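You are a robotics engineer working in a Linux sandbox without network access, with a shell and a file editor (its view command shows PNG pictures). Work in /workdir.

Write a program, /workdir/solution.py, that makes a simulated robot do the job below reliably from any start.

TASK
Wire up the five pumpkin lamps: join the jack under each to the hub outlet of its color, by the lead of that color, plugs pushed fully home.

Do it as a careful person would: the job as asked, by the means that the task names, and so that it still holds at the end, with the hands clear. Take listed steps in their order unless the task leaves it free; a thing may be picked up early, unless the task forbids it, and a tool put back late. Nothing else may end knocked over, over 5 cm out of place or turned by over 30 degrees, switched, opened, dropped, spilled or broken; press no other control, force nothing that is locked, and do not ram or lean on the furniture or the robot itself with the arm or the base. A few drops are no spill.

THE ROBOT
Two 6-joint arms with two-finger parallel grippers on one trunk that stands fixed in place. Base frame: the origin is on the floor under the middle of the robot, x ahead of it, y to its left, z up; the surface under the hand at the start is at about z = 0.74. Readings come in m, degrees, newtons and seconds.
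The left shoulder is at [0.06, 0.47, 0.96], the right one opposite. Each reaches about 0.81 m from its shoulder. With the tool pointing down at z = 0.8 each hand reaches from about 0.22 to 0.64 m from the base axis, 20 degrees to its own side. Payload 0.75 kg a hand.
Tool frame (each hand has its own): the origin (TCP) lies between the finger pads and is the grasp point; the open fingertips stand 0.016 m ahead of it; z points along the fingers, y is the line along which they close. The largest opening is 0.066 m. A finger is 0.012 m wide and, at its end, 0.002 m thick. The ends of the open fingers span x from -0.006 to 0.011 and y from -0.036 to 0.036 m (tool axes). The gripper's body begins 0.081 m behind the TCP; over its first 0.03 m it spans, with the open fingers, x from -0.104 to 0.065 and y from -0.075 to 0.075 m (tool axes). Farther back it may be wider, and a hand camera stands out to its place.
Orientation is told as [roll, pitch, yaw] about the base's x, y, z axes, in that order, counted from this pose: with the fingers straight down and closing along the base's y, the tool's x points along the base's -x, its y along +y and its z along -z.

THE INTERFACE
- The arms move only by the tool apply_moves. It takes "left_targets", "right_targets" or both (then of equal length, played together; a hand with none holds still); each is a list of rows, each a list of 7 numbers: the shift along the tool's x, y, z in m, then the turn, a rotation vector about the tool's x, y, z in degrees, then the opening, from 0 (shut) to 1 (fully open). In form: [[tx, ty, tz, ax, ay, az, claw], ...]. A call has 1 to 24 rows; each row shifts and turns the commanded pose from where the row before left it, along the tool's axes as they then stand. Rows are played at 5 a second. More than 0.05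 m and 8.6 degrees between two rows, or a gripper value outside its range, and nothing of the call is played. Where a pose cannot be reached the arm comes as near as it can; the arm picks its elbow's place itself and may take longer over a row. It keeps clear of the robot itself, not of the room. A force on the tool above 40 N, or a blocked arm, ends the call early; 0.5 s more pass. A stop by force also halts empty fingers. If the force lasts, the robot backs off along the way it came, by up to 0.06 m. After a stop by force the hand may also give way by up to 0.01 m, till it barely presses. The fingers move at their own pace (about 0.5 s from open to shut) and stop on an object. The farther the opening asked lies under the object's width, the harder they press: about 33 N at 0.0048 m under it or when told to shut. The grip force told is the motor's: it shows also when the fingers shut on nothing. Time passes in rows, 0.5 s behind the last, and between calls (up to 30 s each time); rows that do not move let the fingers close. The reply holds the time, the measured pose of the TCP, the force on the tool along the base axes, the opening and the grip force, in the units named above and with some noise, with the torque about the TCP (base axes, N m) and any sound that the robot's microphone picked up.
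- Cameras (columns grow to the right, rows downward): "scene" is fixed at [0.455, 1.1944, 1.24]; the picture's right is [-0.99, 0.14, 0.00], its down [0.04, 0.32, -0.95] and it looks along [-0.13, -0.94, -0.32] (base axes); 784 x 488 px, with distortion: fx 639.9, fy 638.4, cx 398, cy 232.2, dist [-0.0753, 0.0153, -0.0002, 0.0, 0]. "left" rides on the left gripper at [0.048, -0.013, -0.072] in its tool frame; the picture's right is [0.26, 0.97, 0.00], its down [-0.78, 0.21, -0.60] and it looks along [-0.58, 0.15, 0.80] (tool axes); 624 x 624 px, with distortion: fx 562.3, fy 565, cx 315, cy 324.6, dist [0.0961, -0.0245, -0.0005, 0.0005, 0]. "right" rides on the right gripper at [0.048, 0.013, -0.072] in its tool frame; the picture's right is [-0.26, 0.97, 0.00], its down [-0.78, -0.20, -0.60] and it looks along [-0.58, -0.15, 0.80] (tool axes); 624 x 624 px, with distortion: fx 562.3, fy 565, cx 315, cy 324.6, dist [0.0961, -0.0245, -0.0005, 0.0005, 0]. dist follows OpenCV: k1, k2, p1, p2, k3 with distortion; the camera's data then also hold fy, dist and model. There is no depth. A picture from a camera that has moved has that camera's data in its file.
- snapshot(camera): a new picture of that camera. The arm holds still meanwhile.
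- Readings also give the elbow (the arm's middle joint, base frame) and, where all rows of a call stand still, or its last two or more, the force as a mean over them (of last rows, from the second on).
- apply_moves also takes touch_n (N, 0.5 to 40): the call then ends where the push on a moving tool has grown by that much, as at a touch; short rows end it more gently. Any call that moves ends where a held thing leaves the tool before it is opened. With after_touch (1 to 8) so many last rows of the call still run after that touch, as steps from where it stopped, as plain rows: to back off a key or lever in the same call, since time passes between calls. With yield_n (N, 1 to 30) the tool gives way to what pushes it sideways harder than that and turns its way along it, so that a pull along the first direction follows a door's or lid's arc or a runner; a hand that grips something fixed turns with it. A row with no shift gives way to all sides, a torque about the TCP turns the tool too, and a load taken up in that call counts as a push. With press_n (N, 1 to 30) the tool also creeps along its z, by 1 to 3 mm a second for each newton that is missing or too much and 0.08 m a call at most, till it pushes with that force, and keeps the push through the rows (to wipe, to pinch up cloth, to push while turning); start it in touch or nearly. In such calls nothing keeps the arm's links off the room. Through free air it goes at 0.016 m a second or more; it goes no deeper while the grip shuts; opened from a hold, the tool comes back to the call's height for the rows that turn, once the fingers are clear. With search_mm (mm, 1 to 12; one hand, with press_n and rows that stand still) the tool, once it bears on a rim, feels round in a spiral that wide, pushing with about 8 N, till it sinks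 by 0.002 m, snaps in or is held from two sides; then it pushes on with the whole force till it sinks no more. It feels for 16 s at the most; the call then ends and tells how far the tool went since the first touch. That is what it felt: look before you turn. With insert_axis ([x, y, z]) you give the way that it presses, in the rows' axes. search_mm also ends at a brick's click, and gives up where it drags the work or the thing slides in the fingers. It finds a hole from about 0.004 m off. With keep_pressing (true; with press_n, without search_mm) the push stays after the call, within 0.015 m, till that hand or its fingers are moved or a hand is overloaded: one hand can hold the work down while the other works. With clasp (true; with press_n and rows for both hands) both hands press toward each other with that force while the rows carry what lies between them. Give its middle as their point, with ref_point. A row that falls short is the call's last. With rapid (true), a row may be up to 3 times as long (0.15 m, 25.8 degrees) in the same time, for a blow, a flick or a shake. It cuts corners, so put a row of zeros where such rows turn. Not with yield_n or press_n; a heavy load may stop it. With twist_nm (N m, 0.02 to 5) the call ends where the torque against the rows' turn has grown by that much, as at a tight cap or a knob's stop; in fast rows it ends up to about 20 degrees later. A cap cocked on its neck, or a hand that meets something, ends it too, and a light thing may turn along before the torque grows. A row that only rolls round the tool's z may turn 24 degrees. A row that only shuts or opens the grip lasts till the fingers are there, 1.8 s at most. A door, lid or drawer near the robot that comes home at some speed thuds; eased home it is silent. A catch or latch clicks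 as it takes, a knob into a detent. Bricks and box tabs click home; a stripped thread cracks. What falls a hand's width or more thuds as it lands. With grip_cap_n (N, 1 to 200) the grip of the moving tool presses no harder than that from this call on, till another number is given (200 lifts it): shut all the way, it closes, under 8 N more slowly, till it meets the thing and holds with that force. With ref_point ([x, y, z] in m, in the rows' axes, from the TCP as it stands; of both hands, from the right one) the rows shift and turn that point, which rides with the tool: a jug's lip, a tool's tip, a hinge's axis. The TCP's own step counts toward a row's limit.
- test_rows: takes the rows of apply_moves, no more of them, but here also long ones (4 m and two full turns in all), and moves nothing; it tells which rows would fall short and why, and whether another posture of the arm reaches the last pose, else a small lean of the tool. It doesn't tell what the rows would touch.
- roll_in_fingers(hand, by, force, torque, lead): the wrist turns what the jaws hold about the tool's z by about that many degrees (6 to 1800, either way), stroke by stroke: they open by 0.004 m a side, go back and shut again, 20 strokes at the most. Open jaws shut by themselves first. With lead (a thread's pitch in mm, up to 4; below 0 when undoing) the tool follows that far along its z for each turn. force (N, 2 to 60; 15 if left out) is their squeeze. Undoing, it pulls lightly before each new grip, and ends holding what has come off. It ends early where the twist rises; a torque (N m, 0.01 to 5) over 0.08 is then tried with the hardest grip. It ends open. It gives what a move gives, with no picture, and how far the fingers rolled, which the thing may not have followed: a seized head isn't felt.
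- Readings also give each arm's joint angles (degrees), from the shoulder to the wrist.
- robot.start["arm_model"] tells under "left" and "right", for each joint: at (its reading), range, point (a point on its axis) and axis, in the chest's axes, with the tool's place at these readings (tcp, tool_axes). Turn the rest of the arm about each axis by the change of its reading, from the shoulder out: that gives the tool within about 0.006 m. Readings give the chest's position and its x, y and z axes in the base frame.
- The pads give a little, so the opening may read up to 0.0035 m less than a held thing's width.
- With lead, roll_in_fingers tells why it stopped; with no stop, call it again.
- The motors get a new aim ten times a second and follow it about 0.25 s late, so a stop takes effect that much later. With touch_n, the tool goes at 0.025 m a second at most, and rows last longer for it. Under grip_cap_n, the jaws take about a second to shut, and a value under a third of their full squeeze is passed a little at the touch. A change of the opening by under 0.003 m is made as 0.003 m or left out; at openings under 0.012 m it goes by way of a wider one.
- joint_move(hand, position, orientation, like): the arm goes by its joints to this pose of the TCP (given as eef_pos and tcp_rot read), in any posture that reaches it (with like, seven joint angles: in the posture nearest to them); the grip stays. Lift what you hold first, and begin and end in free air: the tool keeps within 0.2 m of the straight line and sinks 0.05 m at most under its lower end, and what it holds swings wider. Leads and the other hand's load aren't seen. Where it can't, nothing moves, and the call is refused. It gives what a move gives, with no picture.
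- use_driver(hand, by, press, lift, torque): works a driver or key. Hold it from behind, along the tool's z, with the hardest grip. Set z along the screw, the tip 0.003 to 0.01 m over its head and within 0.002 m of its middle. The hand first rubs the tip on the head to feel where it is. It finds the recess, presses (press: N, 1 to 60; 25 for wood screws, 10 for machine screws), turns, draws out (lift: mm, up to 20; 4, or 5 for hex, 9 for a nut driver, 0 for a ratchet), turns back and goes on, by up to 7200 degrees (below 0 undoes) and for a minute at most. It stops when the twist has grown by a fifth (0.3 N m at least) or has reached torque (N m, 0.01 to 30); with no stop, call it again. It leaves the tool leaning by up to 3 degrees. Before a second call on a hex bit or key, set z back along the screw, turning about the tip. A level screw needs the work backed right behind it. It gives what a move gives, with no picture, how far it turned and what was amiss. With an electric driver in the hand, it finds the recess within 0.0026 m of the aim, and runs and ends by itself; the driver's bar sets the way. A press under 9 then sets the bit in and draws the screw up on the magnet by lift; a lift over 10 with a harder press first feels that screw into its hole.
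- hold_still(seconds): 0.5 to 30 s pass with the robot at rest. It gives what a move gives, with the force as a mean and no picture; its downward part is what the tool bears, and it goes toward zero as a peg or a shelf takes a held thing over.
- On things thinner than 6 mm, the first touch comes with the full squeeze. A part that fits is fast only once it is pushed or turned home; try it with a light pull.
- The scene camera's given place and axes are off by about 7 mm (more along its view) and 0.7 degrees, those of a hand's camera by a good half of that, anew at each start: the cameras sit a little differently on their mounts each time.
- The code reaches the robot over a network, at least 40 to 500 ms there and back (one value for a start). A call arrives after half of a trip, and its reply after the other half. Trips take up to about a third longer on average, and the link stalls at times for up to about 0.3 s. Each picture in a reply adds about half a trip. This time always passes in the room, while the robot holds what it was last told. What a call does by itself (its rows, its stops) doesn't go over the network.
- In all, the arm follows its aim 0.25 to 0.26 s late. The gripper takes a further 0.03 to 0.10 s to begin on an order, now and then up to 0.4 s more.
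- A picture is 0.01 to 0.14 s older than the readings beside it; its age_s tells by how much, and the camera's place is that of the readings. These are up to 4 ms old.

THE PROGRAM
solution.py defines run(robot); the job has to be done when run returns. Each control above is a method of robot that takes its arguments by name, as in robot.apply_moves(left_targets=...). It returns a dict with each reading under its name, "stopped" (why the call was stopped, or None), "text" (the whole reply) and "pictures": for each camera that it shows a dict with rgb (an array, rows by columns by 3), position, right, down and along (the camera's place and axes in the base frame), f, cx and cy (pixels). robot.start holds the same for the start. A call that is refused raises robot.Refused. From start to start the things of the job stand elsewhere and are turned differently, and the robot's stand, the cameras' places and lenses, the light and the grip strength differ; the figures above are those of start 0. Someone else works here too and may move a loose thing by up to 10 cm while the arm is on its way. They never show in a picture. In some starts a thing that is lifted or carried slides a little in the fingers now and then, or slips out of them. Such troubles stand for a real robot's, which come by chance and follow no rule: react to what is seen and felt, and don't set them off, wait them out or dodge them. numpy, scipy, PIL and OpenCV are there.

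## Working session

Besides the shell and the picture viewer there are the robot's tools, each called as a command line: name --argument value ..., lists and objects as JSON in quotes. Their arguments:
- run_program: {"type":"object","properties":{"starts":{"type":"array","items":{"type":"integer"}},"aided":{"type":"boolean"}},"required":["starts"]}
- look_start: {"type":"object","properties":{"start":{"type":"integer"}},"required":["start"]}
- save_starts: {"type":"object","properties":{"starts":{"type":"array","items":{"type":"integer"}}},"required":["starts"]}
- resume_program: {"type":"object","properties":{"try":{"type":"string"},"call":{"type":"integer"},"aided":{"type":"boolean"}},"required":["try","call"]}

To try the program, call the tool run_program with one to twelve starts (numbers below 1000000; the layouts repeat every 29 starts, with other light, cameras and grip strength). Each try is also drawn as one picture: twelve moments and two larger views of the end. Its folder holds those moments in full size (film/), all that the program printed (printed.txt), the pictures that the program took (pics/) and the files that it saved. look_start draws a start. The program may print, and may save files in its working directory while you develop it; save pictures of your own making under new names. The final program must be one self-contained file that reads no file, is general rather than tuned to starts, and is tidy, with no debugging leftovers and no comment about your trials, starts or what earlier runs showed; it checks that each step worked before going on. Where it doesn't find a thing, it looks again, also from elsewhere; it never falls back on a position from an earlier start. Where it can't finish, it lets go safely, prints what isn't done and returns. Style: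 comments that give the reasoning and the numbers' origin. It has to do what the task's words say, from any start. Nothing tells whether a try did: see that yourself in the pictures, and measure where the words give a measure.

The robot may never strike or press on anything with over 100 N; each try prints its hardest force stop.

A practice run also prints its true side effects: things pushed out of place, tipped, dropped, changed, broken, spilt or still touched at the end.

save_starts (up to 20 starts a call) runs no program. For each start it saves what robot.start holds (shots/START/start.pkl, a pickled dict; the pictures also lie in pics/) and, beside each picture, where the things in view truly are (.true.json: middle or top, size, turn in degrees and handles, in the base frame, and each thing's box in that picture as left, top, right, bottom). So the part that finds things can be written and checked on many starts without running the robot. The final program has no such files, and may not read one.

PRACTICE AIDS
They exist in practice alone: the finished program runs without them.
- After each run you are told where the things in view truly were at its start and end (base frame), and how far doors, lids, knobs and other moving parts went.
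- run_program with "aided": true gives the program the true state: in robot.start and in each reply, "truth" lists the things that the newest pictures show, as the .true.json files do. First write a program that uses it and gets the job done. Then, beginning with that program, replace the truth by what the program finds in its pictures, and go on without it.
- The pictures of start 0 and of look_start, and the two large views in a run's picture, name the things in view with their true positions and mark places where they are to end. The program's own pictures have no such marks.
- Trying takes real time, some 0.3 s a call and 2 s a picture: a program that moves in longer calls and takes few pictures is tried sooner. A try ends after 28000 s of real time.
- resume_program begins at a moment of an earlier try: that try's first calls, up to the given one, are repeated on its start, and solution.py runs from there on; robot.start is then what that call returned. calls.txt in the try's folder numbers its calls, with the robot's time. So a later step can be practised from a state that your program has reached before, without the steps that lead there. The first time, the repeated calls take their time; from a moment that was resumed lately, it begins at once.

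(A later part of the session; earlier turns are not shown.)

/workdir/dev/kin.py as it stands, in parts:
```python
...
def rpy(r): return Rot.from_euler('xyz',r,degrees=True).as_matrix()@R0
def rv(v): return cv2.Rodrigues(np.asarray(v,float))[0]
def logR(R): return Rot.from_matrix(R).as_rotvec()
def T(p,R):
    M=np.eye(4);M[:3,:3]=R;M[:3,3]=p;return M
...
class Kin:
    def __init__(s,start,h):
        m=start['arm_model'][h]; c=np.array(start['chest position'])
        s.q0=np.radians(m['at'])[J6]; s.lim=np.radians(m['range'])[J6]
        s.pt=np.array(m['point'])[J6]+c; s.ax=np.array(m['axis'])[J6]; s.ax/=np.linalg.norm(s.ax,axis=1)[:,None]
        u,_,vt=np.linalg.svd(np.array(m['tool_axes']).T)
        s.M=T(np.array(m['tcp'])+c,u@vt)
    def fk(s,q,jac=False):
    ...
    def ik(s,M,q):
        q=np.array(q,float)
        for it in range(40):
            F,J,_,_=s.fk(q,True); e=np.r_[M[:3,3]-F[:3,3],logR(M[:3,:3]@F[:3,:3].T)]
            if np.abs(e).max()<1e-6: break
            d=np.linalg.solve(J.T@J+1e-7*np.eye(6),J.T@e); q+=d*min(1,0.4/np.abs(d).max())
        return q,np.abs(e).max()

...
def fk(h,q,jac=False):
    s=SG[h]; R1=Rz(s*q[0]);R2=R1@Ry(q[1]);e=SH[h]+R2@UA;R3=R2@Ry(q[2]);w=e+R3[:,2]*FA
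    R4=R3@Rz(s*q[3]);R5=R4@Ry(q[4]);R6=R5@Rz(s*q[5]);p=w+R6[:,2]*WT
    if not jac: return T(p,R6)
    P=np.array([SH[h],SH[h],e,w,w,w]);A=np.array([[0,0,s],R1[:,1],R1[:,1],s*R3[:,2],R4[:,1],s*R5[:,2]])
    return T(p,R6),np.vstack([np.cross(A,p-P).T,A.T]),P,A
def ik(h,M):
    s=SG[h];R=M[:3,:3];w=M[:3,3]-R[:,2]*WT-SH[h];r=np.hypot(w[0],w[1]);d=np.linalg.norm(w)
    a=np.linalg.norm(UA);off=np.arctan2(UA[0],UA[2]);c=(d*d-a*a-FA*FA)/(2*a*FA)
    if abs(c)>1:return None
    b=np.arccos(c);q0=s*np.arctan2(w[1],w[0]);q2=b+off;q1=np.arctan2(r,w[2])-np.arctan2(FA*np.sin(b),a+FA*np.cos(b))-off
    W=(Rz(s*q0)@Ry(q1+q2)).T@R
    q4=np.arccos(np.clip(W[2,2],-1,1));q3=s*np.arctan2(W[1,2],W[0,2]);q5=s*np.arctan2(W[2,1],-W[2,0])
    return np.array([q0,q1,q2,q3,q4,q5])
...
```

View /workdir/viz/g.png

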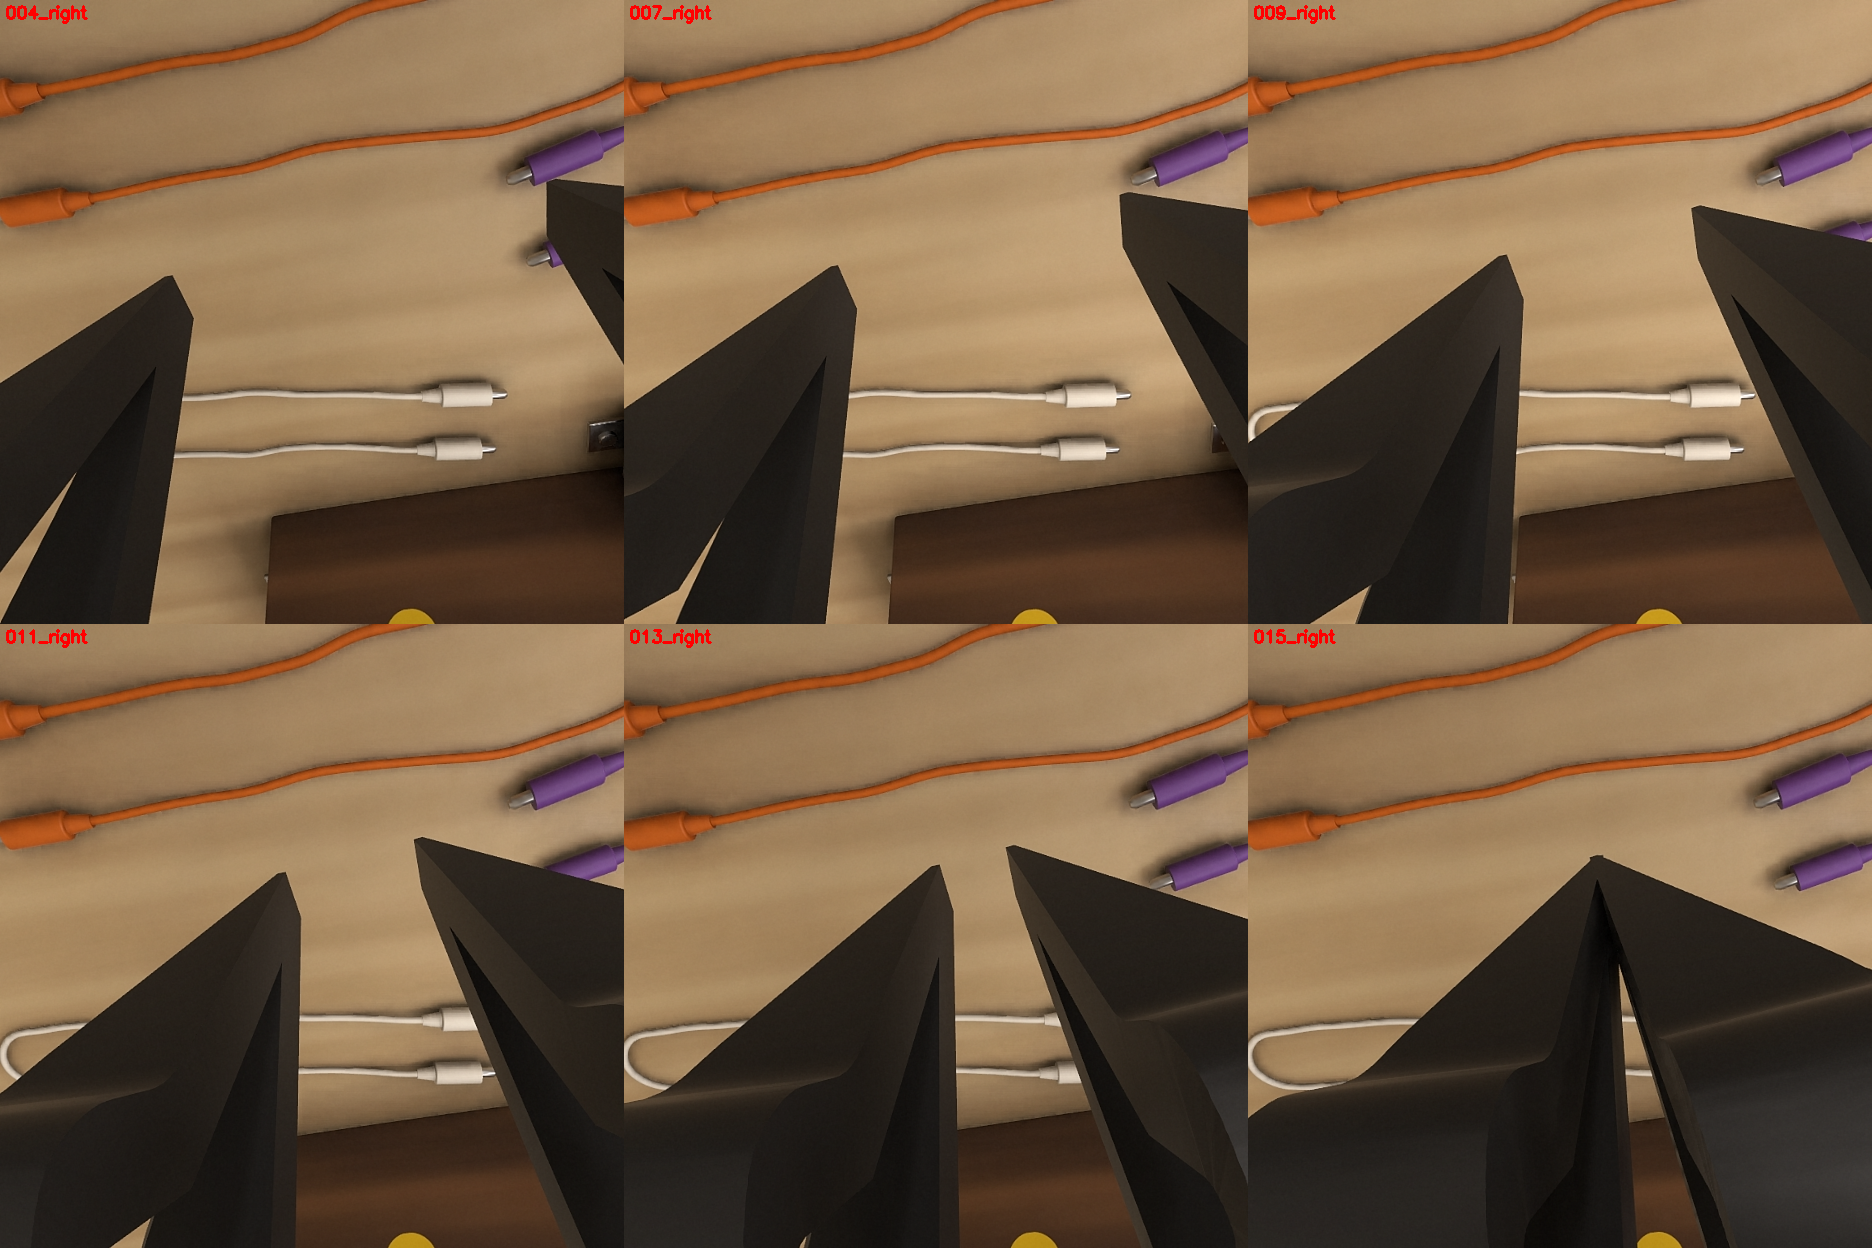

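```bash
cd /workdir; cat > dev/vis.py <<'E'
import numpy as np, cv2
from scipy.ndimage import map_coordinates
class Cam:
    def __init__(s,pic):
        s.rgb=pic['rgb']; s.K=np.array([[pic['f'],0,pic['cx']],[0,pic['fy'],pic['cy']],[0,0,1.]]); s.d=np.array(pic['dist'],float)
        u,_,vt=np.linalg.svd(np.array([pic['right'],pic['down'],pic['along']],float).T)
        s.M=np.eye(4); s.M[:3,:3]=u@vt; s.M[:3,3]=pic['position']
    def px(s,c):
        c=np.asarray(c,float);x=c[...,0]/c[...,2];y=c[...,1]/c[...,2];r=x*x+y*y;k1,k2,p1,p2,k3=s.d
        g=1+r*(k1+r*(k2+r*k3))
        return np.stack([s.K[0,0]*(x*g+2*p1*x*y+p2*(r+2*x*x))+s.K[0,2],s.K[1,1]*(y*g+p1*(r+2*y*y)+2*p2*x*y)+s.K[1,2]],-1)
    def proj(s,P,M=None):
        M=s.M if M is None else M
        return s.px((np.asarray(P)-M[:3,3])@M[:3,:3])
    def ray(s,uv):
        uv=np.asarray(uv,float);n=cv2.undistortPointsIter(uv.reshape(-1,1,2),s.K,s.d,None,None,(3,20,1e-9)).reshape(uv.shape)
        return np.concatenate([n,np.ones(uv.shape[:-1]+(1,))],-1)
def sample(img,uv):
    uv=np.asarray(uv,np.float32); sh=uv.shape[:-1]
    return np.stack([map_coordinates(img[...,k],[uv[...,1].ravel(),uv[...,0].ravel()],order=1,mode='nearest',output=np.float32).reshape(sh) for k in range(3)],-1)
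def ell(e,t,k=1):
    (cx,cy),(a,b),th=e;th=np.radians(th);x=a/2*np.cos(t)*k;y=b/2*np.sin(t)*k
    return np.stack([cx+x*np.cos(th)-y*np.sin(th),cy+x*np.sin(th)+y*np.cos(th)],-1)
def ellres(e,P):
    (cx,cy),(a,b),th=e;th=np.radians(th);d=P-[cx,cy];x=d[:,0]*np.cos(th)+d[:,1]*np.sin(th);y=-d[:,0]*np.sin(th)+d[:,1]*np.cos(th)
    r=np.hypot(x/(a/2),y/(b/2));return (r-1)/np.maximum(r,1e-6)*np.hypot(x,y)
def name_of(c):
    h,s,v=cv2.cvtColor(np.float32([[c]])/255,cv2.COLOR_RGB2HSV)[0,0]
    if s<0.33: return 'white'
    return 'orange' if h<35 or h>345 else 'yellow' if h<70 else 'green' if h<180 else 'purple'
def find_rings(rgb):
    sm=cv2.GaussianBlur(rgb,(0,0),0.9);out=[];t=np.linspace(0,2*np.pi,48,endpoint=False);H,W=rgb.shape[:2]
    for ch in range(3):
        for th in (30,38,47,58,72,90,112,140):
            cs,hi=cv2.findContours((sm[...,ch]>th).astype(np.uint8),cv2.RETR_CCOMP,cv2.CHAIN_APPROX_NONE)
            for i,c in enumerate(cs):
                if len(c)<40 or len(c)>900 or hi[0,i,3]>=0 or hi[0,i,2]<0: continue
                P=c[:,0].astype(float);e=cv2.fitEllipse(c)
                if min(e[1])<8 or np.abs(ellres(e,P)).mean()>0.6: continue
                if any(np.hypot(*np.subtract(e[0],o['e'][0]))<6 for o in out): continue
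                ins=sample(sm,ell(e,t[:,None],np.array([0.5,0.65,0.8]))).reshape(-1,3);col=np.median(ins,0)
                if sample(sm,ell(e,t[:,None],np.array([0,0.1]))).max(-1).min()>0.75*col.max(): continue
                if np.percentile(np.abs(ins-col).max(1),85)>0.2*col.max()+4: continue
                p=ell(e,t);n=ell(e,t+0.01)-ell(e,t-0.01);n=np.stack([n[:,1],-n[:,0]],1);n/=np.linalg.norm(n,axis=1)[:,None]
                d=np.linspace(-3.5,3.5,15);pr=sample(rgb,p[:,None]+n[:,None]*d[:,None])
                a=pr[:,:2].mean(1);b=pr[:,-2:].mean(1);w=((pr-b[:,None])*(a-b)[:,None]).sum(-1)/(((a-b)**2).sum(-1)[:,None]+1e-6)
                off=-3.5+np.trapezoid(np.clip(w,-0.2,1.2),d,axis=1);P=p+n*off[:,None]
                if P.min()<3 or P[:,0].max()>W-4 or P[:,1].max()>H-4: continue
                e=cv2.fitEllipse(P.astype(np.float32));r=np.abs(ellres(e,P))
                if np.percentile(r,90)>0.6: continue
                out.append(dict(e=e,P=P,col=col,name=name_of(col),res=r.mean()))
    return out
E
cat > dev/a2.py <<'E'
import sys; sys.path.insert(0,'dev')
from kin import *; from vis import *; import pickle,time
np.set_printoptions(precision=3,suppress=True,linewidth=200)
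for run in sys.argv[1:]:
  L=pickle.load(open(run+'/log.pkl','rb'));V=[]
  for e in L:
    if e['kind']!='snap':continue
    c=Cam(e['pic']);h=e['h'];o=e['o'];R=find_rings(c.rgb)
    M=T(o[h+'_eef_pos'],rpy(o[h+'_tcp_rot']));X=np.linalg.inv(M)@c.M
    txt=[]
    for r in R:
        d=c.M[:3,:3]@c.ray(r['e'][0]); rr=c.ray(r['P']);rr/=np.linalg.norm(rr,axis=1)[:,None];m=rr.mean(0);m/=np.linalg.norm(m)
        r['X']=c.M[:3,3]+d/np.linalg.norm(d)*0.011/np.arccos(rr@m).max()
        txt.append(r['name'][0]+str(r['X']))
    if len(V)%5==0: print(h,X[:3,3],*txt)
    V.append(dict(h=h,M=c.M,K=c.K,d=c.d,rings=R,o=o,cmd=e['cmd'],X=X,pic={k:(v if k!='rgb' else None) for k,v in e['pic'].items()}))
  pickle.dump(V,open(run+'/V.pkl','wb'))
E
time python3 dev/a2.py runs/005_start1 runs/005_start2
```

```text
right [ 0.049  0.013 -0.072]
right [ 0.049  0.013 -0.072]
right [ 0.048  0.014 -0.072] w[ 0.525 -0.002  0.852] w[ 0.472 -0.08   0.808] y[ 0.475 -0.039  0.806] p[ 0.521 -0.11   0.853]
right [ 0.049  0.014 -0.073] p[ 0.522 -0.067  0.837] y[ 0.516 -0.174  0.836]
right [ 0.048  0.014 -0.072] o[0.456 0.099 0.801] o[0.51  0.27  0.846] g[0.512 0.166 0.844]
right [ 0.048  0.014 -0.072] y[0.463 0.002 0.813] p[0.464 0.042 0.814] o[0.464 0.081 0.815] w[0.514 0.04  0.859] g[0.469 0.122 0.811]
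left [ 0.048 -0.013 -0.073] g[0.452 0.151 0.808]
left [ 0.048 -0.013 -0.073]
left [ 0.048 -0.012 -0.072] w[0.504 0.071 0.835] p[0.456 0.075 0.788] o[0.458 0.115 0.79 ] w[ 0.452 -0.006  0.784] y[0.454 0.035 0.786] g[0.46  0.156 0.792] p[ 0.496 -0.033  0.831]
left [ 0.048 -0.013 -0.072] o[0.472 0.08  0.805] o[0.519 0.248 0.861] g[0.474 0.121 0.806] g[0.522 0.146 0.855]
left [ 0.047 -0.013 -0.072] w[ 0.462 -0.045  0.804] y[ 0.462 -0.005  0.806] w[0.509 0.032 0.856] p[ 0.507 -0.076  0.851]
left [ 0.047 -0.013 -0.073] g[0.469 0.14  0.813] o[0.465 0.099 0.815] o[0.514 0.27  0.871] g[0.516 0.165 0.863]
right [ 0.047  0.012 -0.072] w[ 0.444 -0.122  0.803] y[ 0.482 -0.265  0.838] p[ 0.492 -0.158  0.844]
right [ 0.048  0.012 -0.072]
right [ 0.048  0.012 -0.072] w[ 0.52  -0.056  0.866] y[ 0.467 -0.085  0.819] w[ 0.463 -0.125  0.816] p[ 0.51  -0.163  0.858]
right [ 0.048  0.013 -0.072] w[ 0.455 -0.089  0.773] y[ 0.456 -0.048  0.777] p[ 0.502 -0.122  0.815]
right [ 0.048  0.012 -0.072] o[0.504 0.216 0.834]
right [ 0.048  0.012 -0.073] y[ 0.437 -0.043  0.805] p[ 0.439 -0.003  0.807] o[0.441 0.037 0.81 ] g[0.445 0.077 0.81 ] w[ 0.492 -0.008  0.848] g[0.497 0.099 0.855]
left [ 0.049 -0.013 -0.073]
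left [ 0.049 -0.013 -0.072]
left [ 0.049 -0.013 -0.073] w[0.507 0.043 0.848] y[ 0.459 -0.     0.803] p[0.461 0.037 0.8  ] o[0.46  0.079 0.8  ] g[0.508 0.15  0.844] g[0.459 0.12  0.799] p[ 0.506 -0.063  0.851]
left [ 0.049 -0.012 -0.073] o[0.499 0.206 0.831] g[0.45  0.073 0.789] g[0.503 0.102 0.832]
left [ 0.049 -0.013 -0.073] y[ 0.443 -0.049  0.798] w[ 0.442 -0.089  0.799] w[ 0.494 -0.009  0.841] o[0.444 0.031 0.796] p[ 0.444 -0.009  0.797] p[ 0.491 -0.116  0.846]
left [ 0.049 -0.013 -0.073] o[0.495 0.224 0.849] g[0.498 0.118 0.851]
real	0m6.445s
user	0m6.595s
sys	0m0.965s
```

```bash
cd /workdir; cat > dev/a3.py <<'E'
import sys; sys.path.insert(0,'dev')
from kin import *; from vis import *; import pickle,time
from scipy.optimize import least_squares
np.set_printoptions(precision=3,suppress=True,linewidth=200)
HUB=['white','yellow','purple','orange','green'];RIS=['yellow','purple','white','green','orange']
runs=sys.argv[1:]
views=[]
def geo(g,org):
    P=[[0,(i-2)*0.04+g[i]*(i!=2 and i!=4 and i!=0),0] for i in range(5)]+[[g[5],g[6+i]+(i-2)*0.1,g[11]] for i in range(5)]
    return np.array(P)+org,np.array([g[12]]*5+[g[13]]*5)
g0=np.array([0,0,0,0,0,0.05,0,0,0,0,0,0.045,0.012,0.012])
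for ri,run in enumerate(runs):
  V=pickle.load(open(run+'/V.pkl','rb'))
  for v in V:
    c=Cam(v['pic']);v['c']=c;v['run']=ri
    hz=[]
    for r in v['rings']:
        r['n']=c.ray(r['P'][::3]); 
    v['yc']=0.05 if ri==0 else 0.0
    for r in v['rings']:
        a=HUB.index(r['name']);b=RIS.index(r['name'])+5
        P,_=geo(g0,[0.475,v['yc'],0.79])
        r['id']=min((a,b),key=lambda k:np.linalg.norm((P[k]-r['X'])*[1,1,0.4]))
    if len(v['rings'])>=3: views.append(v)
print(len(views))
def ringres(M,rings,P,rad,f=562):
    out=[]
    for r in rings:
        d=r['n']@M[:3,:3].T;c=P[r['id']];t=(c[0]-M[0,3])/d[:,0];X=M[:3,3]+d*t[:,None]
        out.append((np.linalg.norm(X-c,axis=1)-rad[r['id']])/t*f)
    return np.concatenate(out)
def pose(v,x): return T(v['M'][:3,3]+x[:3],rv(x[3:])@v['M'][:3,:3])
def res(x):
    out=[]
    for i,v in enumerate(views):
        P,rad=geo(x[:14],[0.49,v['yc'],0.77]);y=x[14+6*i:20+6*i]
        out+=[ringres(pose(v,y),v['rings'],P,rad),y*0.3]
    return np.concatenate(out)
from scipy.sparse import lil_matrix
x0=np.r_[g0,np.zeros(6*len(views))];n=len(res(x0));S=lil_matrix((n,len(x0)));k=0
for i,v in enumerate(views):
    m=16*len(v['rings'])+6;S[k:k+m,:14]=1;S[k:k+m,14+6*i:20+6*i]=1;k+=m
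from scipy.optimize._numdiff import approx_derivative,group_columns
G=group_columns(S);x=x0
for it in range(15):
    r=res(x);J=approx_derivative(res,x,sparsity=(S,G),method='2-point').toarray();w=1/(1+(r/(20 if it<5 else 0.5))**2)
    x=x-np.linalg.solve(J.T@(J*w[:,None])+1e-3*np.eye(len(x)),J.T@(r*w))
print('rms',np.sqrt(np.mean(r**2)),np.median(np.abs(r)));print(x[:14]*1e3)
for i,v in enumerate(views):
    y=x[14+6*i:20+6*i];v['Mt']=pose(v,y);P,rad=geo(x[:14],[0.49,v['yc'],0.77])
    if i%3==0:print(v['run'],v['h'],len(v['rings']),y[:3]*1e3,np.degrees(y[3:]),np.std(ringres(v['Mt'],v['rings'],P,rad)))
pickle.dump(views,open('dev/views.pkl','wb'))
E
time python3 dev/a3.py runs/005_start1 runs/005_start2
```

```text
86
rms 8016.6204506048325 339.3269905829459
[  0.    -10.047   0.      5.746   0.     24.7    60.201 -13.911  12.205  32.871  33.171  70.182  13.756  13.595]
0 right 8 [ 211.566   60.211 -121.159] [ 7.964 57.231  6.637] 283.50904931752416
0 right 4 [  641.151 -1146.377   776.574] [  3.735   0.262 278.105] 225.98033605858973
0 right 3 [ 748.371  196.286 -225.555] [-9.547 24.832 -3.055] 68.74663318819519
0 right 3 [1410.353 -624.941 1328.352] [ -5.586 -47.31  -63.528] 587.2028312536835
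0 right 4 [ 160.489  -86.536 -204.436] [   4.911    1.748 -230.78 ] 1984.8749062648594
0 right 5 [ -61.161   94.448 -159.592] [697.162  -1.783   0.017] 27.827939688914324
0 right 4 [238.112 110.113  44.177] [-33.598  73.99   -6.641] 14903.628184173795
0 left 5 [-268.962   18.019  121.001] [ 4.464  0.564 15.987] 55.38549536192695
0 left 6 [ -650.947 -1659.744   670.054] [   2.076    0.14  -240.048] 609.5983889512606
0 left 5 [2634.574  203.122 -351.259] [-233.119  -74.099  124.935] 97.96418924513834
0 left 4 [507.742  27.791 -34.282] [1251.205   23.524  -60.209] 18.73497306362417
0 left 6 [ -32.579    2.115 -114.981] [ -3.633 -30.291   4.587] 14.794455307535044
0 left 3 [166.194 -74.487 -19.659] [-12.953 -94.073  -5.016] 650.8886515813534
0 left 6 [ 155.11   161.569 -142.904] [53.856 45.621 29.415] 953.9592286995121
1 right 3 [1117.829 -725.733 -451.658] [23.699 11.504 24.844] 70.91879534697027
1 right 3 [-496.315  165.417 -450.807] [ -10.002 -113.394  -37.615] 44.140637840311705
1 right 5 [ 271.106  131.729 -158.154] [3146.976   -1.982   -1.776] 152.57575386481997
1 right 3 [ -52.444  -74.976 -161.584] [-11.842 -78.338  33.178] 43.98178957035039
1 right 6 [-6259.143  1138.77  -2459.093] [ 248.81  -199.318   64.756] 546.1886089206585
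1 right 4 [-105.9     -1.527 -193.566] [ -8.612 -47.602  -0.128] 18.715543320062107
1 right 6 [1150.339 -812.612  346.117] [ 83.695 -52.283 117.287] 84.19504495503352
1 right 5 [-274.484  132.709  146.763] [-34.331 -75.118 -15.434] 35.00071809137978
1 left 6 [4708.091  869.808 1536.963] [-394.424 -194.21   151.964] 80.55079833316684
1 left 7 [ 1224.2   -1345.964  4591.152] [   2.994 -199.453   30.442] 122.86950068817261
1 left 4 [-276.952   19.378  -53.532] [-10.873 -46.107  12.145] 73.8170527153317
1 left 5 [-132.449  -42.675  -40.456] [  8.328 -18.336   5.391] 25.112085539271668
1 left 5 [129.689  99.068  79.241] [-28.534  25.921   6.964] 137.41188171528722
1 left 5 [ 163.269  -86.389 -147.439] [ 37.114   6.519 -38.494] 1968.5751194514662
1 left 5 [ -19.025 -111.637 -203.259] [ 13.438 -51.568  28.464] 32.40990688312041
real	0m3.396s
user	0m5.376s
sys	0m0.124s
```

```bash
cd /workdir; python3 - <<'E'
s=open('dev/a3.py').read()
a=s.index('def ringres');b=s.index('def pose')
s=s[:a]+'''tt=np.linspace(0,2*np.pi,64,endpoint=False);CIRC=np.stack([0*tt,np.cos(tt),np.sin(tt)],1)
def moments(n):
    x,y=n[:,0],n[:,1];x1,y1=np.roll(x,-1),np.roll(y,-1);c=x*y1-x1*y;A=c.sum()/2
    return np.array([((x+x1)*c).sum()/6/A,((y+y1)*c).sum()/6/A,np.sqrt(abs(A)/np.pi)])
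for v in views:
    for r in v['rings']: r['m']=moments(v['c'].ray(ell(r['e'],tt)))
def ringres(M,rings,P,rad,f=562):
    out=[]
    for r in rings:
        c=(P[r['id']]+CIRC*rad[r['id']]-M[:3,3])@M[:3,:3]
        out.append((moments(c/c[:,2:])-r['m'])*f)
    return np.concatenate(out)
'''+s[b:]
s=s.replace("m=16*len","m=3*len").replace("y*0.3]","y*0.5]").replace("20 if it<5 else 0.5","200 if it<7 else 1").replace("1e-3*np.eye","(1e4 if it<4 else 1e-3)*np.eye")
open('dev/a3.py','w').write(s)
E
time python3 dev/a3.py runs/005_start1 runs/005_start2
```

```text
86
rms 13.280529287412731 0.0200724269862904
[  0.     -0.007   0.     -0.035   0.     49.479 -16.624  -8.324  -0.004   8.265  16.503  45.29   10.835  10.924]
0 right 8 [ 33.635  16.815 -35.762] [ 0.188 -0.525  2.386] 0.03625052209499445
0 right 4 [ 26.441  42.399 -40.957] [ 0.688 -0.158  2.553] 0.018560723718478014
0 right 3 [ 25.264  -6.773 -25.067] [-0.087 -0.175  2.476] 0.04037029111092341
0 right 3 [ 34.419  -3.33  -20.983] [-0.901  0.948  2.178] 0.020017949627657773
0 right 4 [ 16.489   5.988 -35.213] [0.449 0.221 2.617] 0.025294335970328284
0 right 5 [ 28.58   -1.401 -44.   ] [ 0.543 -0.043  2.687] 0.03620262883820102
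0 right 4 [ 38.855 -10.709 -23.618] [-0.413 -0.281  2.387] 0.04002479724680118
0 left 5 [ 30.364   2.811 -30.904] [-2.507  1.735  1.511] 0.034155482343984675
0 left 6 [ 28.545  -4.072 -43.094] [-2.805  1.421  1.208] 0.024461770809015942
0 left 5 [ 20.078   9.379 -33.9  ] [-2.568  1.701  1.086] 0.061627191418084544
0 left 4 [ 35.74    6.589 -28.573] [-2.159  1.861  1.575] 0.03385932393758562
0 left 6 [ 28.957  16.388 -27.482] [-2.174  1.947  1.319] 0.06954787217464746
0 left 3 [ 25.248  11.767 -14.12 ] [-2.242  1.727  1.81 ] 0.039444654046954096
0 left 6 [ 24.801  12.861 -25.654] [-2.246  1.838  1.513] 0.03681933791954956
1 right 3 [ 40.097  30.199 -42.415] [-2.904 -4.107  5.975] 0.05926643779391778
1 right 3 [ 20.472  47.029 -50.166] [-4.086 -3.598  5.078] 0.05926346869948488
1 right 5 [ 36.572  43.357 -31.421] [-3.603 -3.459  6.589] 42.7217060594739
1 right 3 [ 22.772   2.833 -16.297] [-2.86  -4.024  4.971] 0.09377186086856766
1 right 6 [ 20.24   26.422 -50.748] [-3.365 -4.301  3.954] 40.70584975282127
1 right 4 [ 20.303   4.958 -41.801] [-3.033 -4.614  4.585] 0.06409613719602264
1 right 6 [ 31.079   3.556 -50.508] [-2.726 -5.143  3.587] 0.04929631092605297
1 right 5 [ 123.107    7.497 -284.061] [-26.966 -76.748  -5.108] 29.34573504884779
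1 left 6 [ 36.863 -13.314 -32.872] [ 2.098 -1.299  0.738] 0.12582199835626726
1 left 7 [ 34.215 -20.043 -44.224] [ 2.33  -0.954  0.747] 0.05661558439790909
1 left 4 [ 32.723  -2.224 -36.491] [ 2.327 -0.906  0.963] 0.05742627822529125
1 left 5 [ 46.747  -9.3   -29.071] [ 1.929 -1.541  0.744] 0.041029269575312347
1 left 5 [ 40.579   3.272 -28.73 ] [ 2.034 -1.178  0.944] 0.05618894341286029
1 left 5 [ 29.304  -6.377 -14.479] [ 1.599 -1.29   0.692] 0.03819272088135583
1 left 5 [ 38.276   0.797 -36.682] [ 2.163 -1.274  1.151] 0.029455333055417122
real	0m4.954s
user	0m6.674s
sys	0m0.044s
```

```bash
cd /workdir; cat > dev/a4.py <<'E'
import sys; sys.path.insert(0,'dev')
from kin import *; from vis import *; import pickle,time
from scipy.optimize import least_squares
np.set_printoptions(precision=2,suppress=True,linewidth=200)
views=pickle.load(open('dev/views.pkl','rb'))
CAM={}
for h,s in(('left',-1),('right',1)):
    Xs=[v['X'] for v in views if v['h']==h]
    print(h,[np.mean([v['X'][:3,3] for v in views if v['h']==h and v['run']==r],0)*1e3 for r in (0,1)])
def grav(h,q):
    M,J,P,A=fk(h,q,True)
    pts=[(P[1]+P[2])/2,(P[2]+P[3])/2,P[3]+M[:3,2]*0.09];ms=[0.8,0.7,0.9];first=[1,2,5]
    t=np.zeros(6)
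    for p,m,f in zip(pts,ms,first):
        for j in range(f+1): t[j]+=A[j]@np.cross(p-P[j],[0,0,-9.81*m])
    return t
for run in (0,1):
  for h in('right','left'):
    V=[v for v in views if v['h']==h and v['run']==run and len(v['rings'])>=4 and np.linalg.norm(v['Mt'][:3,3]-v['M'][:3,3])<0.09]
    X=T(np.mean([v['X'][:3,3] for v in V],0),Rot.from_matrix([v['X'][:3,:3] for v in V]).mean().as_matrix())
    for v in V:
        v['q']=ik(h,v['M']@np.linalg.inv(X));v['g']=grav(h,v['q']);v['e']=ik(h,v['cmd'])-v['q']
    def res(x,mode):
        out=[]
        for v in V:
            q=v['q']+x[4:10]
            if mode>0:q=q+x[16:22]*v['g']
            if mode>1:q=q+x[22:28]*np.tanh(v['e']/0.003)
            M=fk(h,q)@T(x[10:13],rv(x[13:16]))@X
            org=np.array([0.49,v['yc'],0.77])
            pt=(v['Mt'][:3,3]-org)*(1+x[0])+org+x[1:4]
            out.append(np.r_[(M[:3,3]-pt)*1e3,np.degrees(logR(M[:3,:3]@v['Mt'][:3,:3].T))*4])
        return np.r_[np.concatenate(out),x[4:10]*10,x[10:13]*200,x[13:16]*100,x[16:]*10]
    for mode in (0,1,2):
        r=least_squares(res,np.zeros(28),args=(mode,),loss='soft_l1');x=r.x;e=r.fun[:6*len(V)].reshape(-1,6)
        print(run,h,len(V),mode,'rms',np.sqrt((e**2).mean(0))/[1,1,1,4,4,4],'scale%.4f'%x[0],'org',x[1:4]*1e3,'off',np.degrees(x[4:10]),'cam',x[10:13]*1e3,np.degrees(x[13:16]))
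        if mode:print('      g',np.degrees(x[16:22]),np.degrees(x[22:28]))
E
time python3 dev/a4.py
```

```text
left [array([ 47.56, -13.03, -72.36]), array([ 49.07, -12.89, -72.88])]
right [array([ 48.4 ,  13.48, -72.3 ]), array([ 47.77,  12.27, -72.22])]
0 right 13 0 rms [0.22 0.14 0.28 0.02 0.06 0.03] scale0.1989 org [-0.67  1.31  3.27] off [-0.18 -0.45  0.14  0.65  0.09 -2.95] cam [ 5.59 -5.99 -0.32] [-0.29 -0.06 -0.03]
0 right 13 1 rms [0.22 0.14 0.26 0.03 0.04 0.03] scale0.1989 org [-0.85  1.28  4.06] off [-0.16 -0.64  0.53  0.67  0.08 -2.92] cam [ 5.59 -6.12 -0.65] [-0.27 -0.01 -0.03]
      g [-0.    0.02 -0.1  -0.25  0.04  0.  ] [0. 0. 0. 0. 0. 0.]
0 right 13 2 rms [0.21 0.14 0.25 0.03 0.04 0.03] scale0.1989 org [-0.83  1.33  4.01] off [-0.16 -0.61  0.47  0.68  0.07 -2.93] cam [ 5.54 -6.12 -0.67] [-0.26 -0.02 -0.03]
      g [ 0.    0.01 -0.09 -0.24  0.08 -0.  ] [-0.01  0.01  0.   -0.01  0.01  0.  ]
0 left 19 0 rms [0.2  0.34 0.32 0.06 0.07 0.05] scale0.2024 org [ 5.86 -3.51  2.21] off [-1.13 -0.22 -0.13  3.13 -0.88 -0.41] cam [-0.33  1.99  1.25] [-0.12 -0.27  0.  ]
0 left 19 1 rms [0.19 0.34 0.32 0.05 0.07 0.04] scale0.2021 org [ 5.93 -3.39  3.28] off [-1.15 -0.36 -0.16  3.19 -0.84 -0.43] cam [-0.28  2.11  0.83] [-0.15 -0.21  0.  ]
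      g [-0.    0.01 -0.   -0.43 -0.07  0.  ] [0. 0. 0. 0. 0. 0.]
0 left 19 2 rms [0.17 0.34 0.3  0.05 0.07 0.04] scale0.2019 org [ 5.98 -3.32  3.11] off [-1.15 -0.27 -0.31  3.19 -0.86 -0.44] cam [-0.34  2.14  0.93] [-0.15 -0.22  0.  ]
      g [ 0.    0.    0.04 -0.44 -0.01 -0.  ] [0.01 0.02 0.01 0.02 0.01 0.02]
1 right 13 0 rms [0.26 0.38 0.53 0.08 0.11 0.06] scale0.2012 org [ 4.41 -4.17  2.02] off [ 1.58  0.01 -0.35 -5.26 -0.22 -1.91] cam [-3.99 -3.01  4.42] [ 0.15 -0.04 -0.02]
1 right 13 1 rms [0.27 0.38 0.52 0.07 0.1  0.06] scale0.2011 org [ 4.68 -4.04  1.16] off [ 1.56  0.22 -0.47 -5.25 -0.24 -1.93] cam [-4.06 -2.92  4.76] [ 0.14 -0.1  -0.02]
      g [-0.   -0.02  0.02  0.17  0.17  0.  ] [0. 0. 0. 0. 0. 0.]
1 right 13 2 rms [0.26 0.38 0.5  0.07 0.1  0.05] scale0.2015 org [ 4.78 -3.83  0.69] off [ 1.55  0.3  -0.53 -5.25 -0.29 -1.94] cam [-3.97 -2.76  4.81] [ 0.12 -0.1  -0.02]
      g [-0.   -0.02  0.03  0.19  0.09  0.  ] [-0.01  0.01  0.03  0.03 -0.06  0.03]
1 left 19 0 rms [0.25 0.18 0.28 0.04 0.06 0.03] scale0.2008 org [-5.09  1.55  1.98] off [ 0.4  -0.27  0.3  -1.97  1.42  1.31] cam [-6.07 -3.98  2.61] [-0.37 -0.09 -0.01]
1 left 19 1 rms [0.23 0.18 0.28 0.03 0.06 0.03] scale0.2004 org [-5.03  1.61  2.44] off [ 0.39 -0.31  0.15 -1.92  1.42  1.29] cam [-6.09 -3.92  2.47] [-0.39 -0.08 -0.01]
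      g [-0.    0.    0.04 -0.22  0.11  0.  ] [0. 0. 0. 0. 0. 0.]
1 left 19 2 rms [0.24 0.18 0.26 0.03 0.06 0.03] scale0.2008 org [-5.09  1.65  2.54] off [ 0.4  -0.37  0.09 -1.94  1.44  1.3 ] cam [-6.1  -3.92  2.45] [-0.38 -0.08 -0.01]
      g [-0.    0.01  0.06 -0.15  0.11  0.  ] [-0.   -0.01  0.02  0.    0.01 -0.02]
real	0m11.520s
user	0m11.658s
sys	0m0.040s
```

```bash
cd /workdir; cat > dev/a5.py <<'E'
import sys; sys.path.insert(0,'dev')
from kin import *; from vis import *; import pickle,time
L=pickle.load(open('runs/005_start1/log.pkl','rb'))
S=[e for e in L if e['kind']=='snap']
t=[]
for e,(x0,y0) in [(S[0],(130,250)),(S[0],(510,155)),(S[2],(215,235)),(S[2],(410,180)),(S[3],(245,230)),(S[3],(380,190))]:
    im=e['pic']['rgb'][y0:y0+110,x0:x0+90].astype(np.float32)
    t.append(cv2.resize((255*(im/255)**0.5).astype(np.uint8),None,fx=3.4,fy=3.4,interpolation=cv2.INTER_CUBIC))
cv2.imwrite('viz/g.png',np.hstack(t)[:,:,::-1])
E
python3 dev/a5.py
```

```text
(no output)
```

View /workdir/viz/g.png

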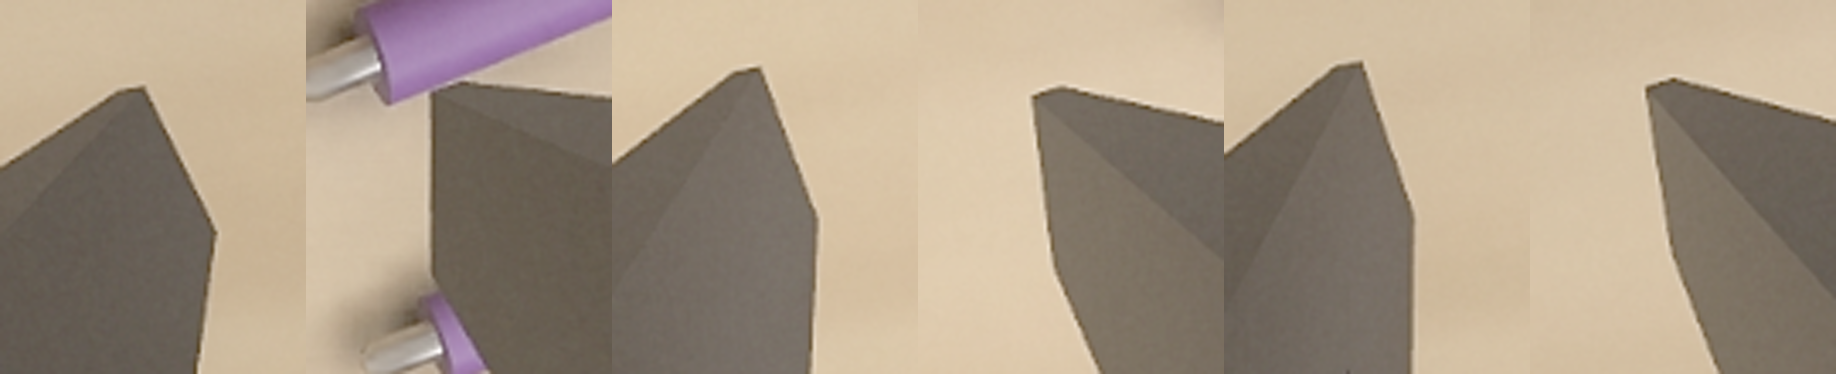

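```bash
cd /workdir; cat > dev/a6.py <<'E'
import sys; sys.path.insert(0,'dev')
from kin import *; from vis import *; import pickle,time
from scipy.optimize import least_squares
np.set_printoptions(precision=2,suppress=True,linewidth=200)
def told(s,h):
    m=s['arm_model'][h];u,_,vt=np.linalg.svd(np.array(m['tool_axes']).T)
    return np.linalg.inv(T(np.array(m['tcp'])+s['chest position'],u@vt))@Cam(s['pictures'][h]).M
groups=[]
for st in range(29):
    s=pickle.load(open(f'shots/{st}/start.pkl','rb'))
    for h in('left','right'):
        g=dict(h=h,X=told(s,h),ims=[(Cam(s['pictures'][h]),s[h+'_width'])],st=st)
        if st in(1,2):
            L=pickle.load(open(f'runs/005_start{st}/log.pkl','rb'))
            g['ims']=[(Cam(e['pic']),e['o'][h+'_width']) for e in L if e['kind']=='snap' and e['h']==h][:5]
        groups.append(g)
print('told',[ (np.mean([g['X'][:3,3] for g in groups if g['h']==h],0)*1e3,np.std([g['X'][:3,3] for g in groups if g['h']==h],0)*1e3) for h in('left','right')])
G0=np.array([[0.014,0.012,-0.010],[0.006,0.0015,0.016],[0.006,0,0.016],[-0.006,0,0.016],[-0.013,0,-0.010]])
U=np.linspace(0.1,0.9,10)
def outline(c,X,w,G):
    P=[];N=[]
    for s in(-1,1):
        Q=G.copy();Q[:,1]=s*(Q[:,1]+w/2)
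        for k in range(4):
            u=U if k!=1 else U[3:7]
            p=c.proj(Q[k]+u[:,None]*(Q[k+1]-Q[k]),X);d=p[-1]-p[0];d/=np.linalg.norm(d)
            P.append(p);N.append(np.tile(-s*np.array([d[1],-d[0]]),(len(u),1)))
    return np.vstack(P),np.vstack(N)
def edges(c,P,N,r):
    d=np.arange(-r,r+.01,0.5);pr=sample(c.rgb,P[:,None]+N[:,None]*d[:,None]).sum(-1)/3
    gr=cv2.GaussianBlur(np.gradient(pr,axis=1),(7,1),1.5);k=np.clip(gr.argmax(1),1,len(d)-2);i=np.arange(len(P))
    a,b,e=gr[i,k-1],gr[i,k],gr[i,k+1];off=d[k]+0.25*np.clip((a-e)/(a-2*b+e-1e-6),-2,2)
    ok=(b>4)&(P.min(1)>5)&(P.max(1)<618)
    return P+N*off[:,None],ok
def mount(g,x): return g['X']@T([0,0,0],rv(x[3:]))+np.pad(x[:3,None],((0,1),(3,0)))
def fit(g,G,x,rs):
    for r in rs:
        obs=[]
        for c,w in g['ims']:
            P,N=outline(c,mount(g,x),w,G);obs.append((*edges(c,P,N,r),N))
        def res(x,G=G):
            return np.r_[np.concatenate([((outline(c,mount(g,x),w,G)[0]-E)*N).sum(1)*ok for (c,w),(E,ok,N) in zip(g['ims'],obs)]),x[:3]/0.004*0.3,x[3:]/0.005*0.3]
        q=least_squares(res,x,loss='cauchy',f_scale=max(0.5,r/6),x_scale=1e-3,max_nfev=10);x=q.x
    return x,res
G=G0.copy()
for g in groups:
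    c,w=g['ims'][0];gr=c.rgb.astype(np.float32).mean(-1);best=(-1e9,0)
    for a in np.arange(-12,13,1.5):
      for b in np.arange(-12,13,1.5):
        for e in(-8,-4,0,4,8):
            x=np.r_[g['X'][:3,:3]@[a,b,e]*1e-3,0,0,0];P,N=outline(c,mount(g,x),w,G)
            f=lambda p:gr[np.clip(p[:,1],0,623).astype(int),np.clip(p[:,0],0,623).astype(int)]
            best=max(best,((f(P+7*N)-f(P-7*N)).sum(),tuple(x)))
    g['x']=np.array(best[1])
pickle.dump([g['x'] for g in groups],open('dev/x0.pkl','wb'))
free=np.ones((5,3),bool);free[0,2]=free[4,2]=False
from scipy.optimize._numdiff import approx_derivative
for it,r in enumerate((20,12,8,5,3,3,3)):
    H=np.eye(free.sum())*1e3;b=np.zeros(free.sum());rr=[]
    for g in groups:
        g['x'],res=fit(g,G,g['x'],[r])
        def f(z):
            Q=G.copy();Q[free]+=z[6:];return res(g['x']+z[:6],Q)
        z=np.zeros(6+free.sum());e=f(z);J=approx_derivative(f,z,abs_step=1e-6,method='2-point');w=1/(1+(e/max(.5,r/6))**2);w[-6:]=1
        A=J.T@(J*w[:,None]);v=J.T@(e*w);K=A[6:,:6]@np.linalg.inv(A[:6,:6]);H+=A[6:,6:]-K@A[:6,6:];b+=v[6:]-K@v[:6];rr.append(np.median(np.abs(e[e!=0])))
    G[free]-=np.linalg.solve(H,b);print(np.mean(rr),np.max(rr),G.ravel()*1e3)
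X=np.array([g['x'] for g in groups]);print(X.mean(0)*1e3,X.std(0)*1e3,np.abs(X).max(0)*1e3)
for g in groups[2:6]:print(g['st'],g['h'],g['x'][:3]*1e3,np.degrees(g['x'][3:]))
E
time python3 dev/a6.py
```

```text
told [(array([ 48.42, -12.72, -72.64]), array([0.79, 0.78, 0.15])), (array([ 48.19,  12.6 , -72.08]), array([0.96, 0.76, 0.76]))]
1.395916290681097 2.255235562546765 [ 14.25  16.21 -10.     7.78   1.72  19.6    7.58  -0.18  20.31  -2.65   0.02  19.94 -12.82   2.12 -10.  ]
0.8754557238842294 2.5344312848547523 [ 15.08  15.18 -10.     7.69   2.35  26.99   8.93   0.16  23.77  -2.18  -0.12  23.03 -14.42   2.7  -10.  ]
0.6776435237239016 2.304413753297157 [ 13.92  15.28 -10.     3.91   5.53  36.23  11.38  -0.01  21.98  -2.24  -0.2   21.6  -14.32   2.99 -10.  ]
0.56200704603447 1.5776631066923095 [ 13.61  14.31 -10.    -0.24   7.75  46.12  11.64  -0.06  20.77  -2.4   -0.13  20.88 -13.92   2.98 -10.  ]
0.4561315763726058 1.524411551454651 [ 13.34  12.39 -10.    -4.9   11.3   55.93  11.8   -0.08  18.54  -2.51  -0.1   19.16 -13.14   2.76 -10.  ]
0.48160397534538485 1.282442474898225 [ 13.38  11.21 -10.   -12.35  14.62  74.68  11.48  -0.13  17.09  -2.7   -0.11  18.29 -12.97   2.69 -10.  ]
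0.453049087418195 1.5027238673928915 [ 13.21  10.58 -10.   -22.4   21.03  99.69  11.2   -0.2   15.93  -2.75  -0.08  17.34 -12.47   2.52 -10.  ]
[  1.06  -2.29   2.73 -26.09  15.36   3.13] [ 4.51  7.75  5.64 42.07 51.06 17.46] [ 13.28  20.77  14.29 107.66 162.16  56.67]
1 left [-1.62  2.39  2.91] [0.44 0.11 0.15]
1 right [ 3.5  -7.47  1.04] [ 0.52 -0.01  0.22]
2 left [-9.7  -3.31  3.46] [ 1.5  -0.17  0.82]
2 right [-5.49 -2.06  5.75] [ 0.79 -0.39 -0.08]
real	0m44.089s
user	0m43.787s
sys	0m0.396s
```

```bash
cd /workdir; python3 - <<'E'
s=open('dev/a6.py').read()
s=s.replace("G0=np.array([[0.014,0.012,-0.010],[0.006,0.0015,0.016],[0.006,0,0.016],[-0.006,0,0.016],[-0.013,0,-0.010]])","G0=np.array([[0.0135,0.011,-0.010],[0.010,0.0015,0.016],[0.010,0,0.016],[-0.002,0,0.016],[-0.0125,0.0025,-0.010]])")
s=s.replace("free[0,2]=free[4,2]=False","free[0,2]=free[4,2]=False;free[1,0]=free[1,2]=False")
s=s.replace("    G[free]-=np.linalg.solve(H,b);","    G[free]-=np.linalg.solve(H,b);G[1,[0,2]]=G[2,[0,2]];")
s=s.replace("for k in range(4):","for k in (0,2,3):").replace("(20,12,8,5,3,3,3)","(10,8,5,3,3,3,3)").replace("x[3:]/0.005*0.3]","x[3:]/0.004*1]").replace("x[:3]/0.004*0.3","x[:3]/0.004*1")
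s=s.replace("q=least_squares(res,x,loss='cauchy',f_scale=max(0.5,r/6),x_scale=1e-3,max_nfev=10);x=q.x","""for _ in range(3):
            e=res(x);J=np.stack([(res(x+d)-e)/1e-6 for d in np.eye(6)*1e-6],1);w=1/(1+(e/max(.5,r/6))**2);w[-6:]=1
            x=x-np.linalg.solve(J.T@(J*w[:,None]),J.T@(e*w))""")
s+='''
t=[]
for g in groups[0:12]:
    c,w=g['ims'][min(2,len(g['ims'])-1)];im=c.rgb.copy()
    for p in outline(c,mount(g,g['x']),w,G)[0]:cv2.circle(im,tuple(np.round(p).astype(int)),1,(255,0,0),-1)
    t.append(im[130:430])
cv2.imwrite('viz/g.png',np.vstack([np.hstack(t[i:i+3]) for i in range(0,12,3)])[:,:,::-1])
'''
open('dev/a6.py','w').write(s)
E
time python3 dev/a6.py
```

```text
told [(array([ 48.42, -12.72, -72.64]), array([0.79, 0.78, 0.15])), (array([ 48.19,  12.6 , -72.08]), array([0.96, 0.76, 0.76]))]
1.1797392764254535 2.370111850476703 [ 14.79  13.25 -10.    13.66   1.71  16.99  13.66  -0.05  16.99  -0.23  -0.17  16.82 -10.12   2.57 -10.  ]
0.19630392179275633 0.5951584608340866 [ 13.41  15.95 -10.    16.61   1.    17.18  16.61  -0.01  17.18  -0.94  -0.16  17.01 -10.89   2.62 -10.  ]
0.13462795289011492 0.44194023019663053 [ 13.22  15.1  -10.    19.58   0.74  17.    19.58   0.02  17.    -1.22  -0.15  16.77 -11.     2.6  -10.  ]
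0.11964797314047089 0.2773318727991524 [ 11.79  16.27 -10.    19.12  -0.1   17.01  19.12   0.01  17.01  -1.72  -0.15  16.83 -11.51   2.6  -10.  ]
0.1640732270195268 0.3841345228157987 [ 11.84  15.91 -10.    24.58  -0.17  17.12  24.58   0.07  17.12  -1.69  -0.15  16.82 -11.41   2.58 -10.  ]
0.1251604568037171 0.24299800924784562 [ 12.09  15.72 -10.    21.13  -0.24  16.99  21.13   0.04  16.99  -1.7   -0.14  16.78 -11.45   2.59 -10.  ]
0.11832034310391863 0.18963463578789433 [ 11.86  15.67 -10.    20.83  -0.15  17.01  20.83   0.03  17.01  -1.78  -0.14  16.84 -11.56   2.59 -10.  ]
[ 0.13 -0.21 -0.07 -0.04 -0.05  0.22] [3.75 2.92 3.9  0.53 0.74 2.14] [ 7.38  7.36 10.15  1.36  4.19  7.25]
1 left [-0.04  2.33  2.2 ] [-0.02  0.06  0.07]
1 right [ 5.12 -7.36  0.37] [0.07 0.02 0.29]
2 left [-7.05 -4.14  3.38] [-0.08  0.04  0.42]
2 right [-3.47 -2.01  5.18] [-0.08 -0.24  0.  ]
real	0m30.336s
user	0m30.238s
sys	0m0.252s
```

```bash
cd /workdir; sed -i 's/free\[1,0\]=free\[1,2\]=False/free[1,0]=free[1,2]=free[2,0]=free[2,2]=free[3,2]=False/; s/\[0.0135,0.011,-0.010\]/[0.015,0.014,-0.010]/' dev/a6.py; python3 dev/a6.py
```

```text
told [(array([ 48.42, -12.72, -72.64]), array([0.79, 0.78, 0.15])), (array([ 48.19,  12.6 , -72.08]), array([0.96, 0.76, 0.76]))]
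0.9991816488950828 3.6031396194407694 [ 15.28  13.04 -10.    10.     1.9   16.    10.    -0.14  16.    -0.33  -0.1   16.    -9.74   2.43 -10.  ]
0.4513239766191567 1.2842203778636458 [ 15.22  13.21 -10.    10.     1.94  16.    10.    -0.09  16.     0.16  -0.15  16.    -9.2    2.44 -10.  ]
0.14681506755129622 0.5194304163169345 [ 15.22  13.24 -10.    10.     1.98  16.    10.    -0.09  16.     0.19  -0.15  16.    -9.15   2.44 -10.  ]
0.1219866744475979 0.31632811030998187 [ 15.21  13.25 -10.    10.     1.98  16.    10.    -0.08  16.     0.19  -0.14  16.    -9.14   2.44 -10.  ]
0.11921976875839209 0.23467716276552028 [ 15.21  13.25 -10.    10.     1.98  16.    10.    -0.08  16.     0.19  -0.14  16.    -9.13   2.44 -10.  ]
0.11963890547334671 0.24837403691845242 [ 15.21  13.25 -10.    10.     1.98  16.    10.    -0.08  16.     0.19  -0.14  16.    -9.13   2.44 -10.  ]
0.11933646304934555 0.254498334764717 [ 15.21  13.25 -10.    10.     1.98  16.    10.    -0.08  16.     0.19  -0.14  16.    -9.13   2.44 -10.  ]
[ 1.79 -0.22 -0.66  0.27 -0.19  0.  ] [3.74 2.93 3.96 1.   1.18 3.36] [8.82 7.44 9.4  2.79 5.09 9.6 ]
1 left [1.82 2.34 1.4 ] [-0.01  0.06  0.  ]
1 right [ 6.93 -7.44 -0.46] [0.15 0.05 0.37]
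2 left [-5.19 -4.13  2.6 ] [-0.07  0.05  0.4 ]
2 right [-1.62 -1.94  4.4 ] [-0.08 -0.29  0.08]
```

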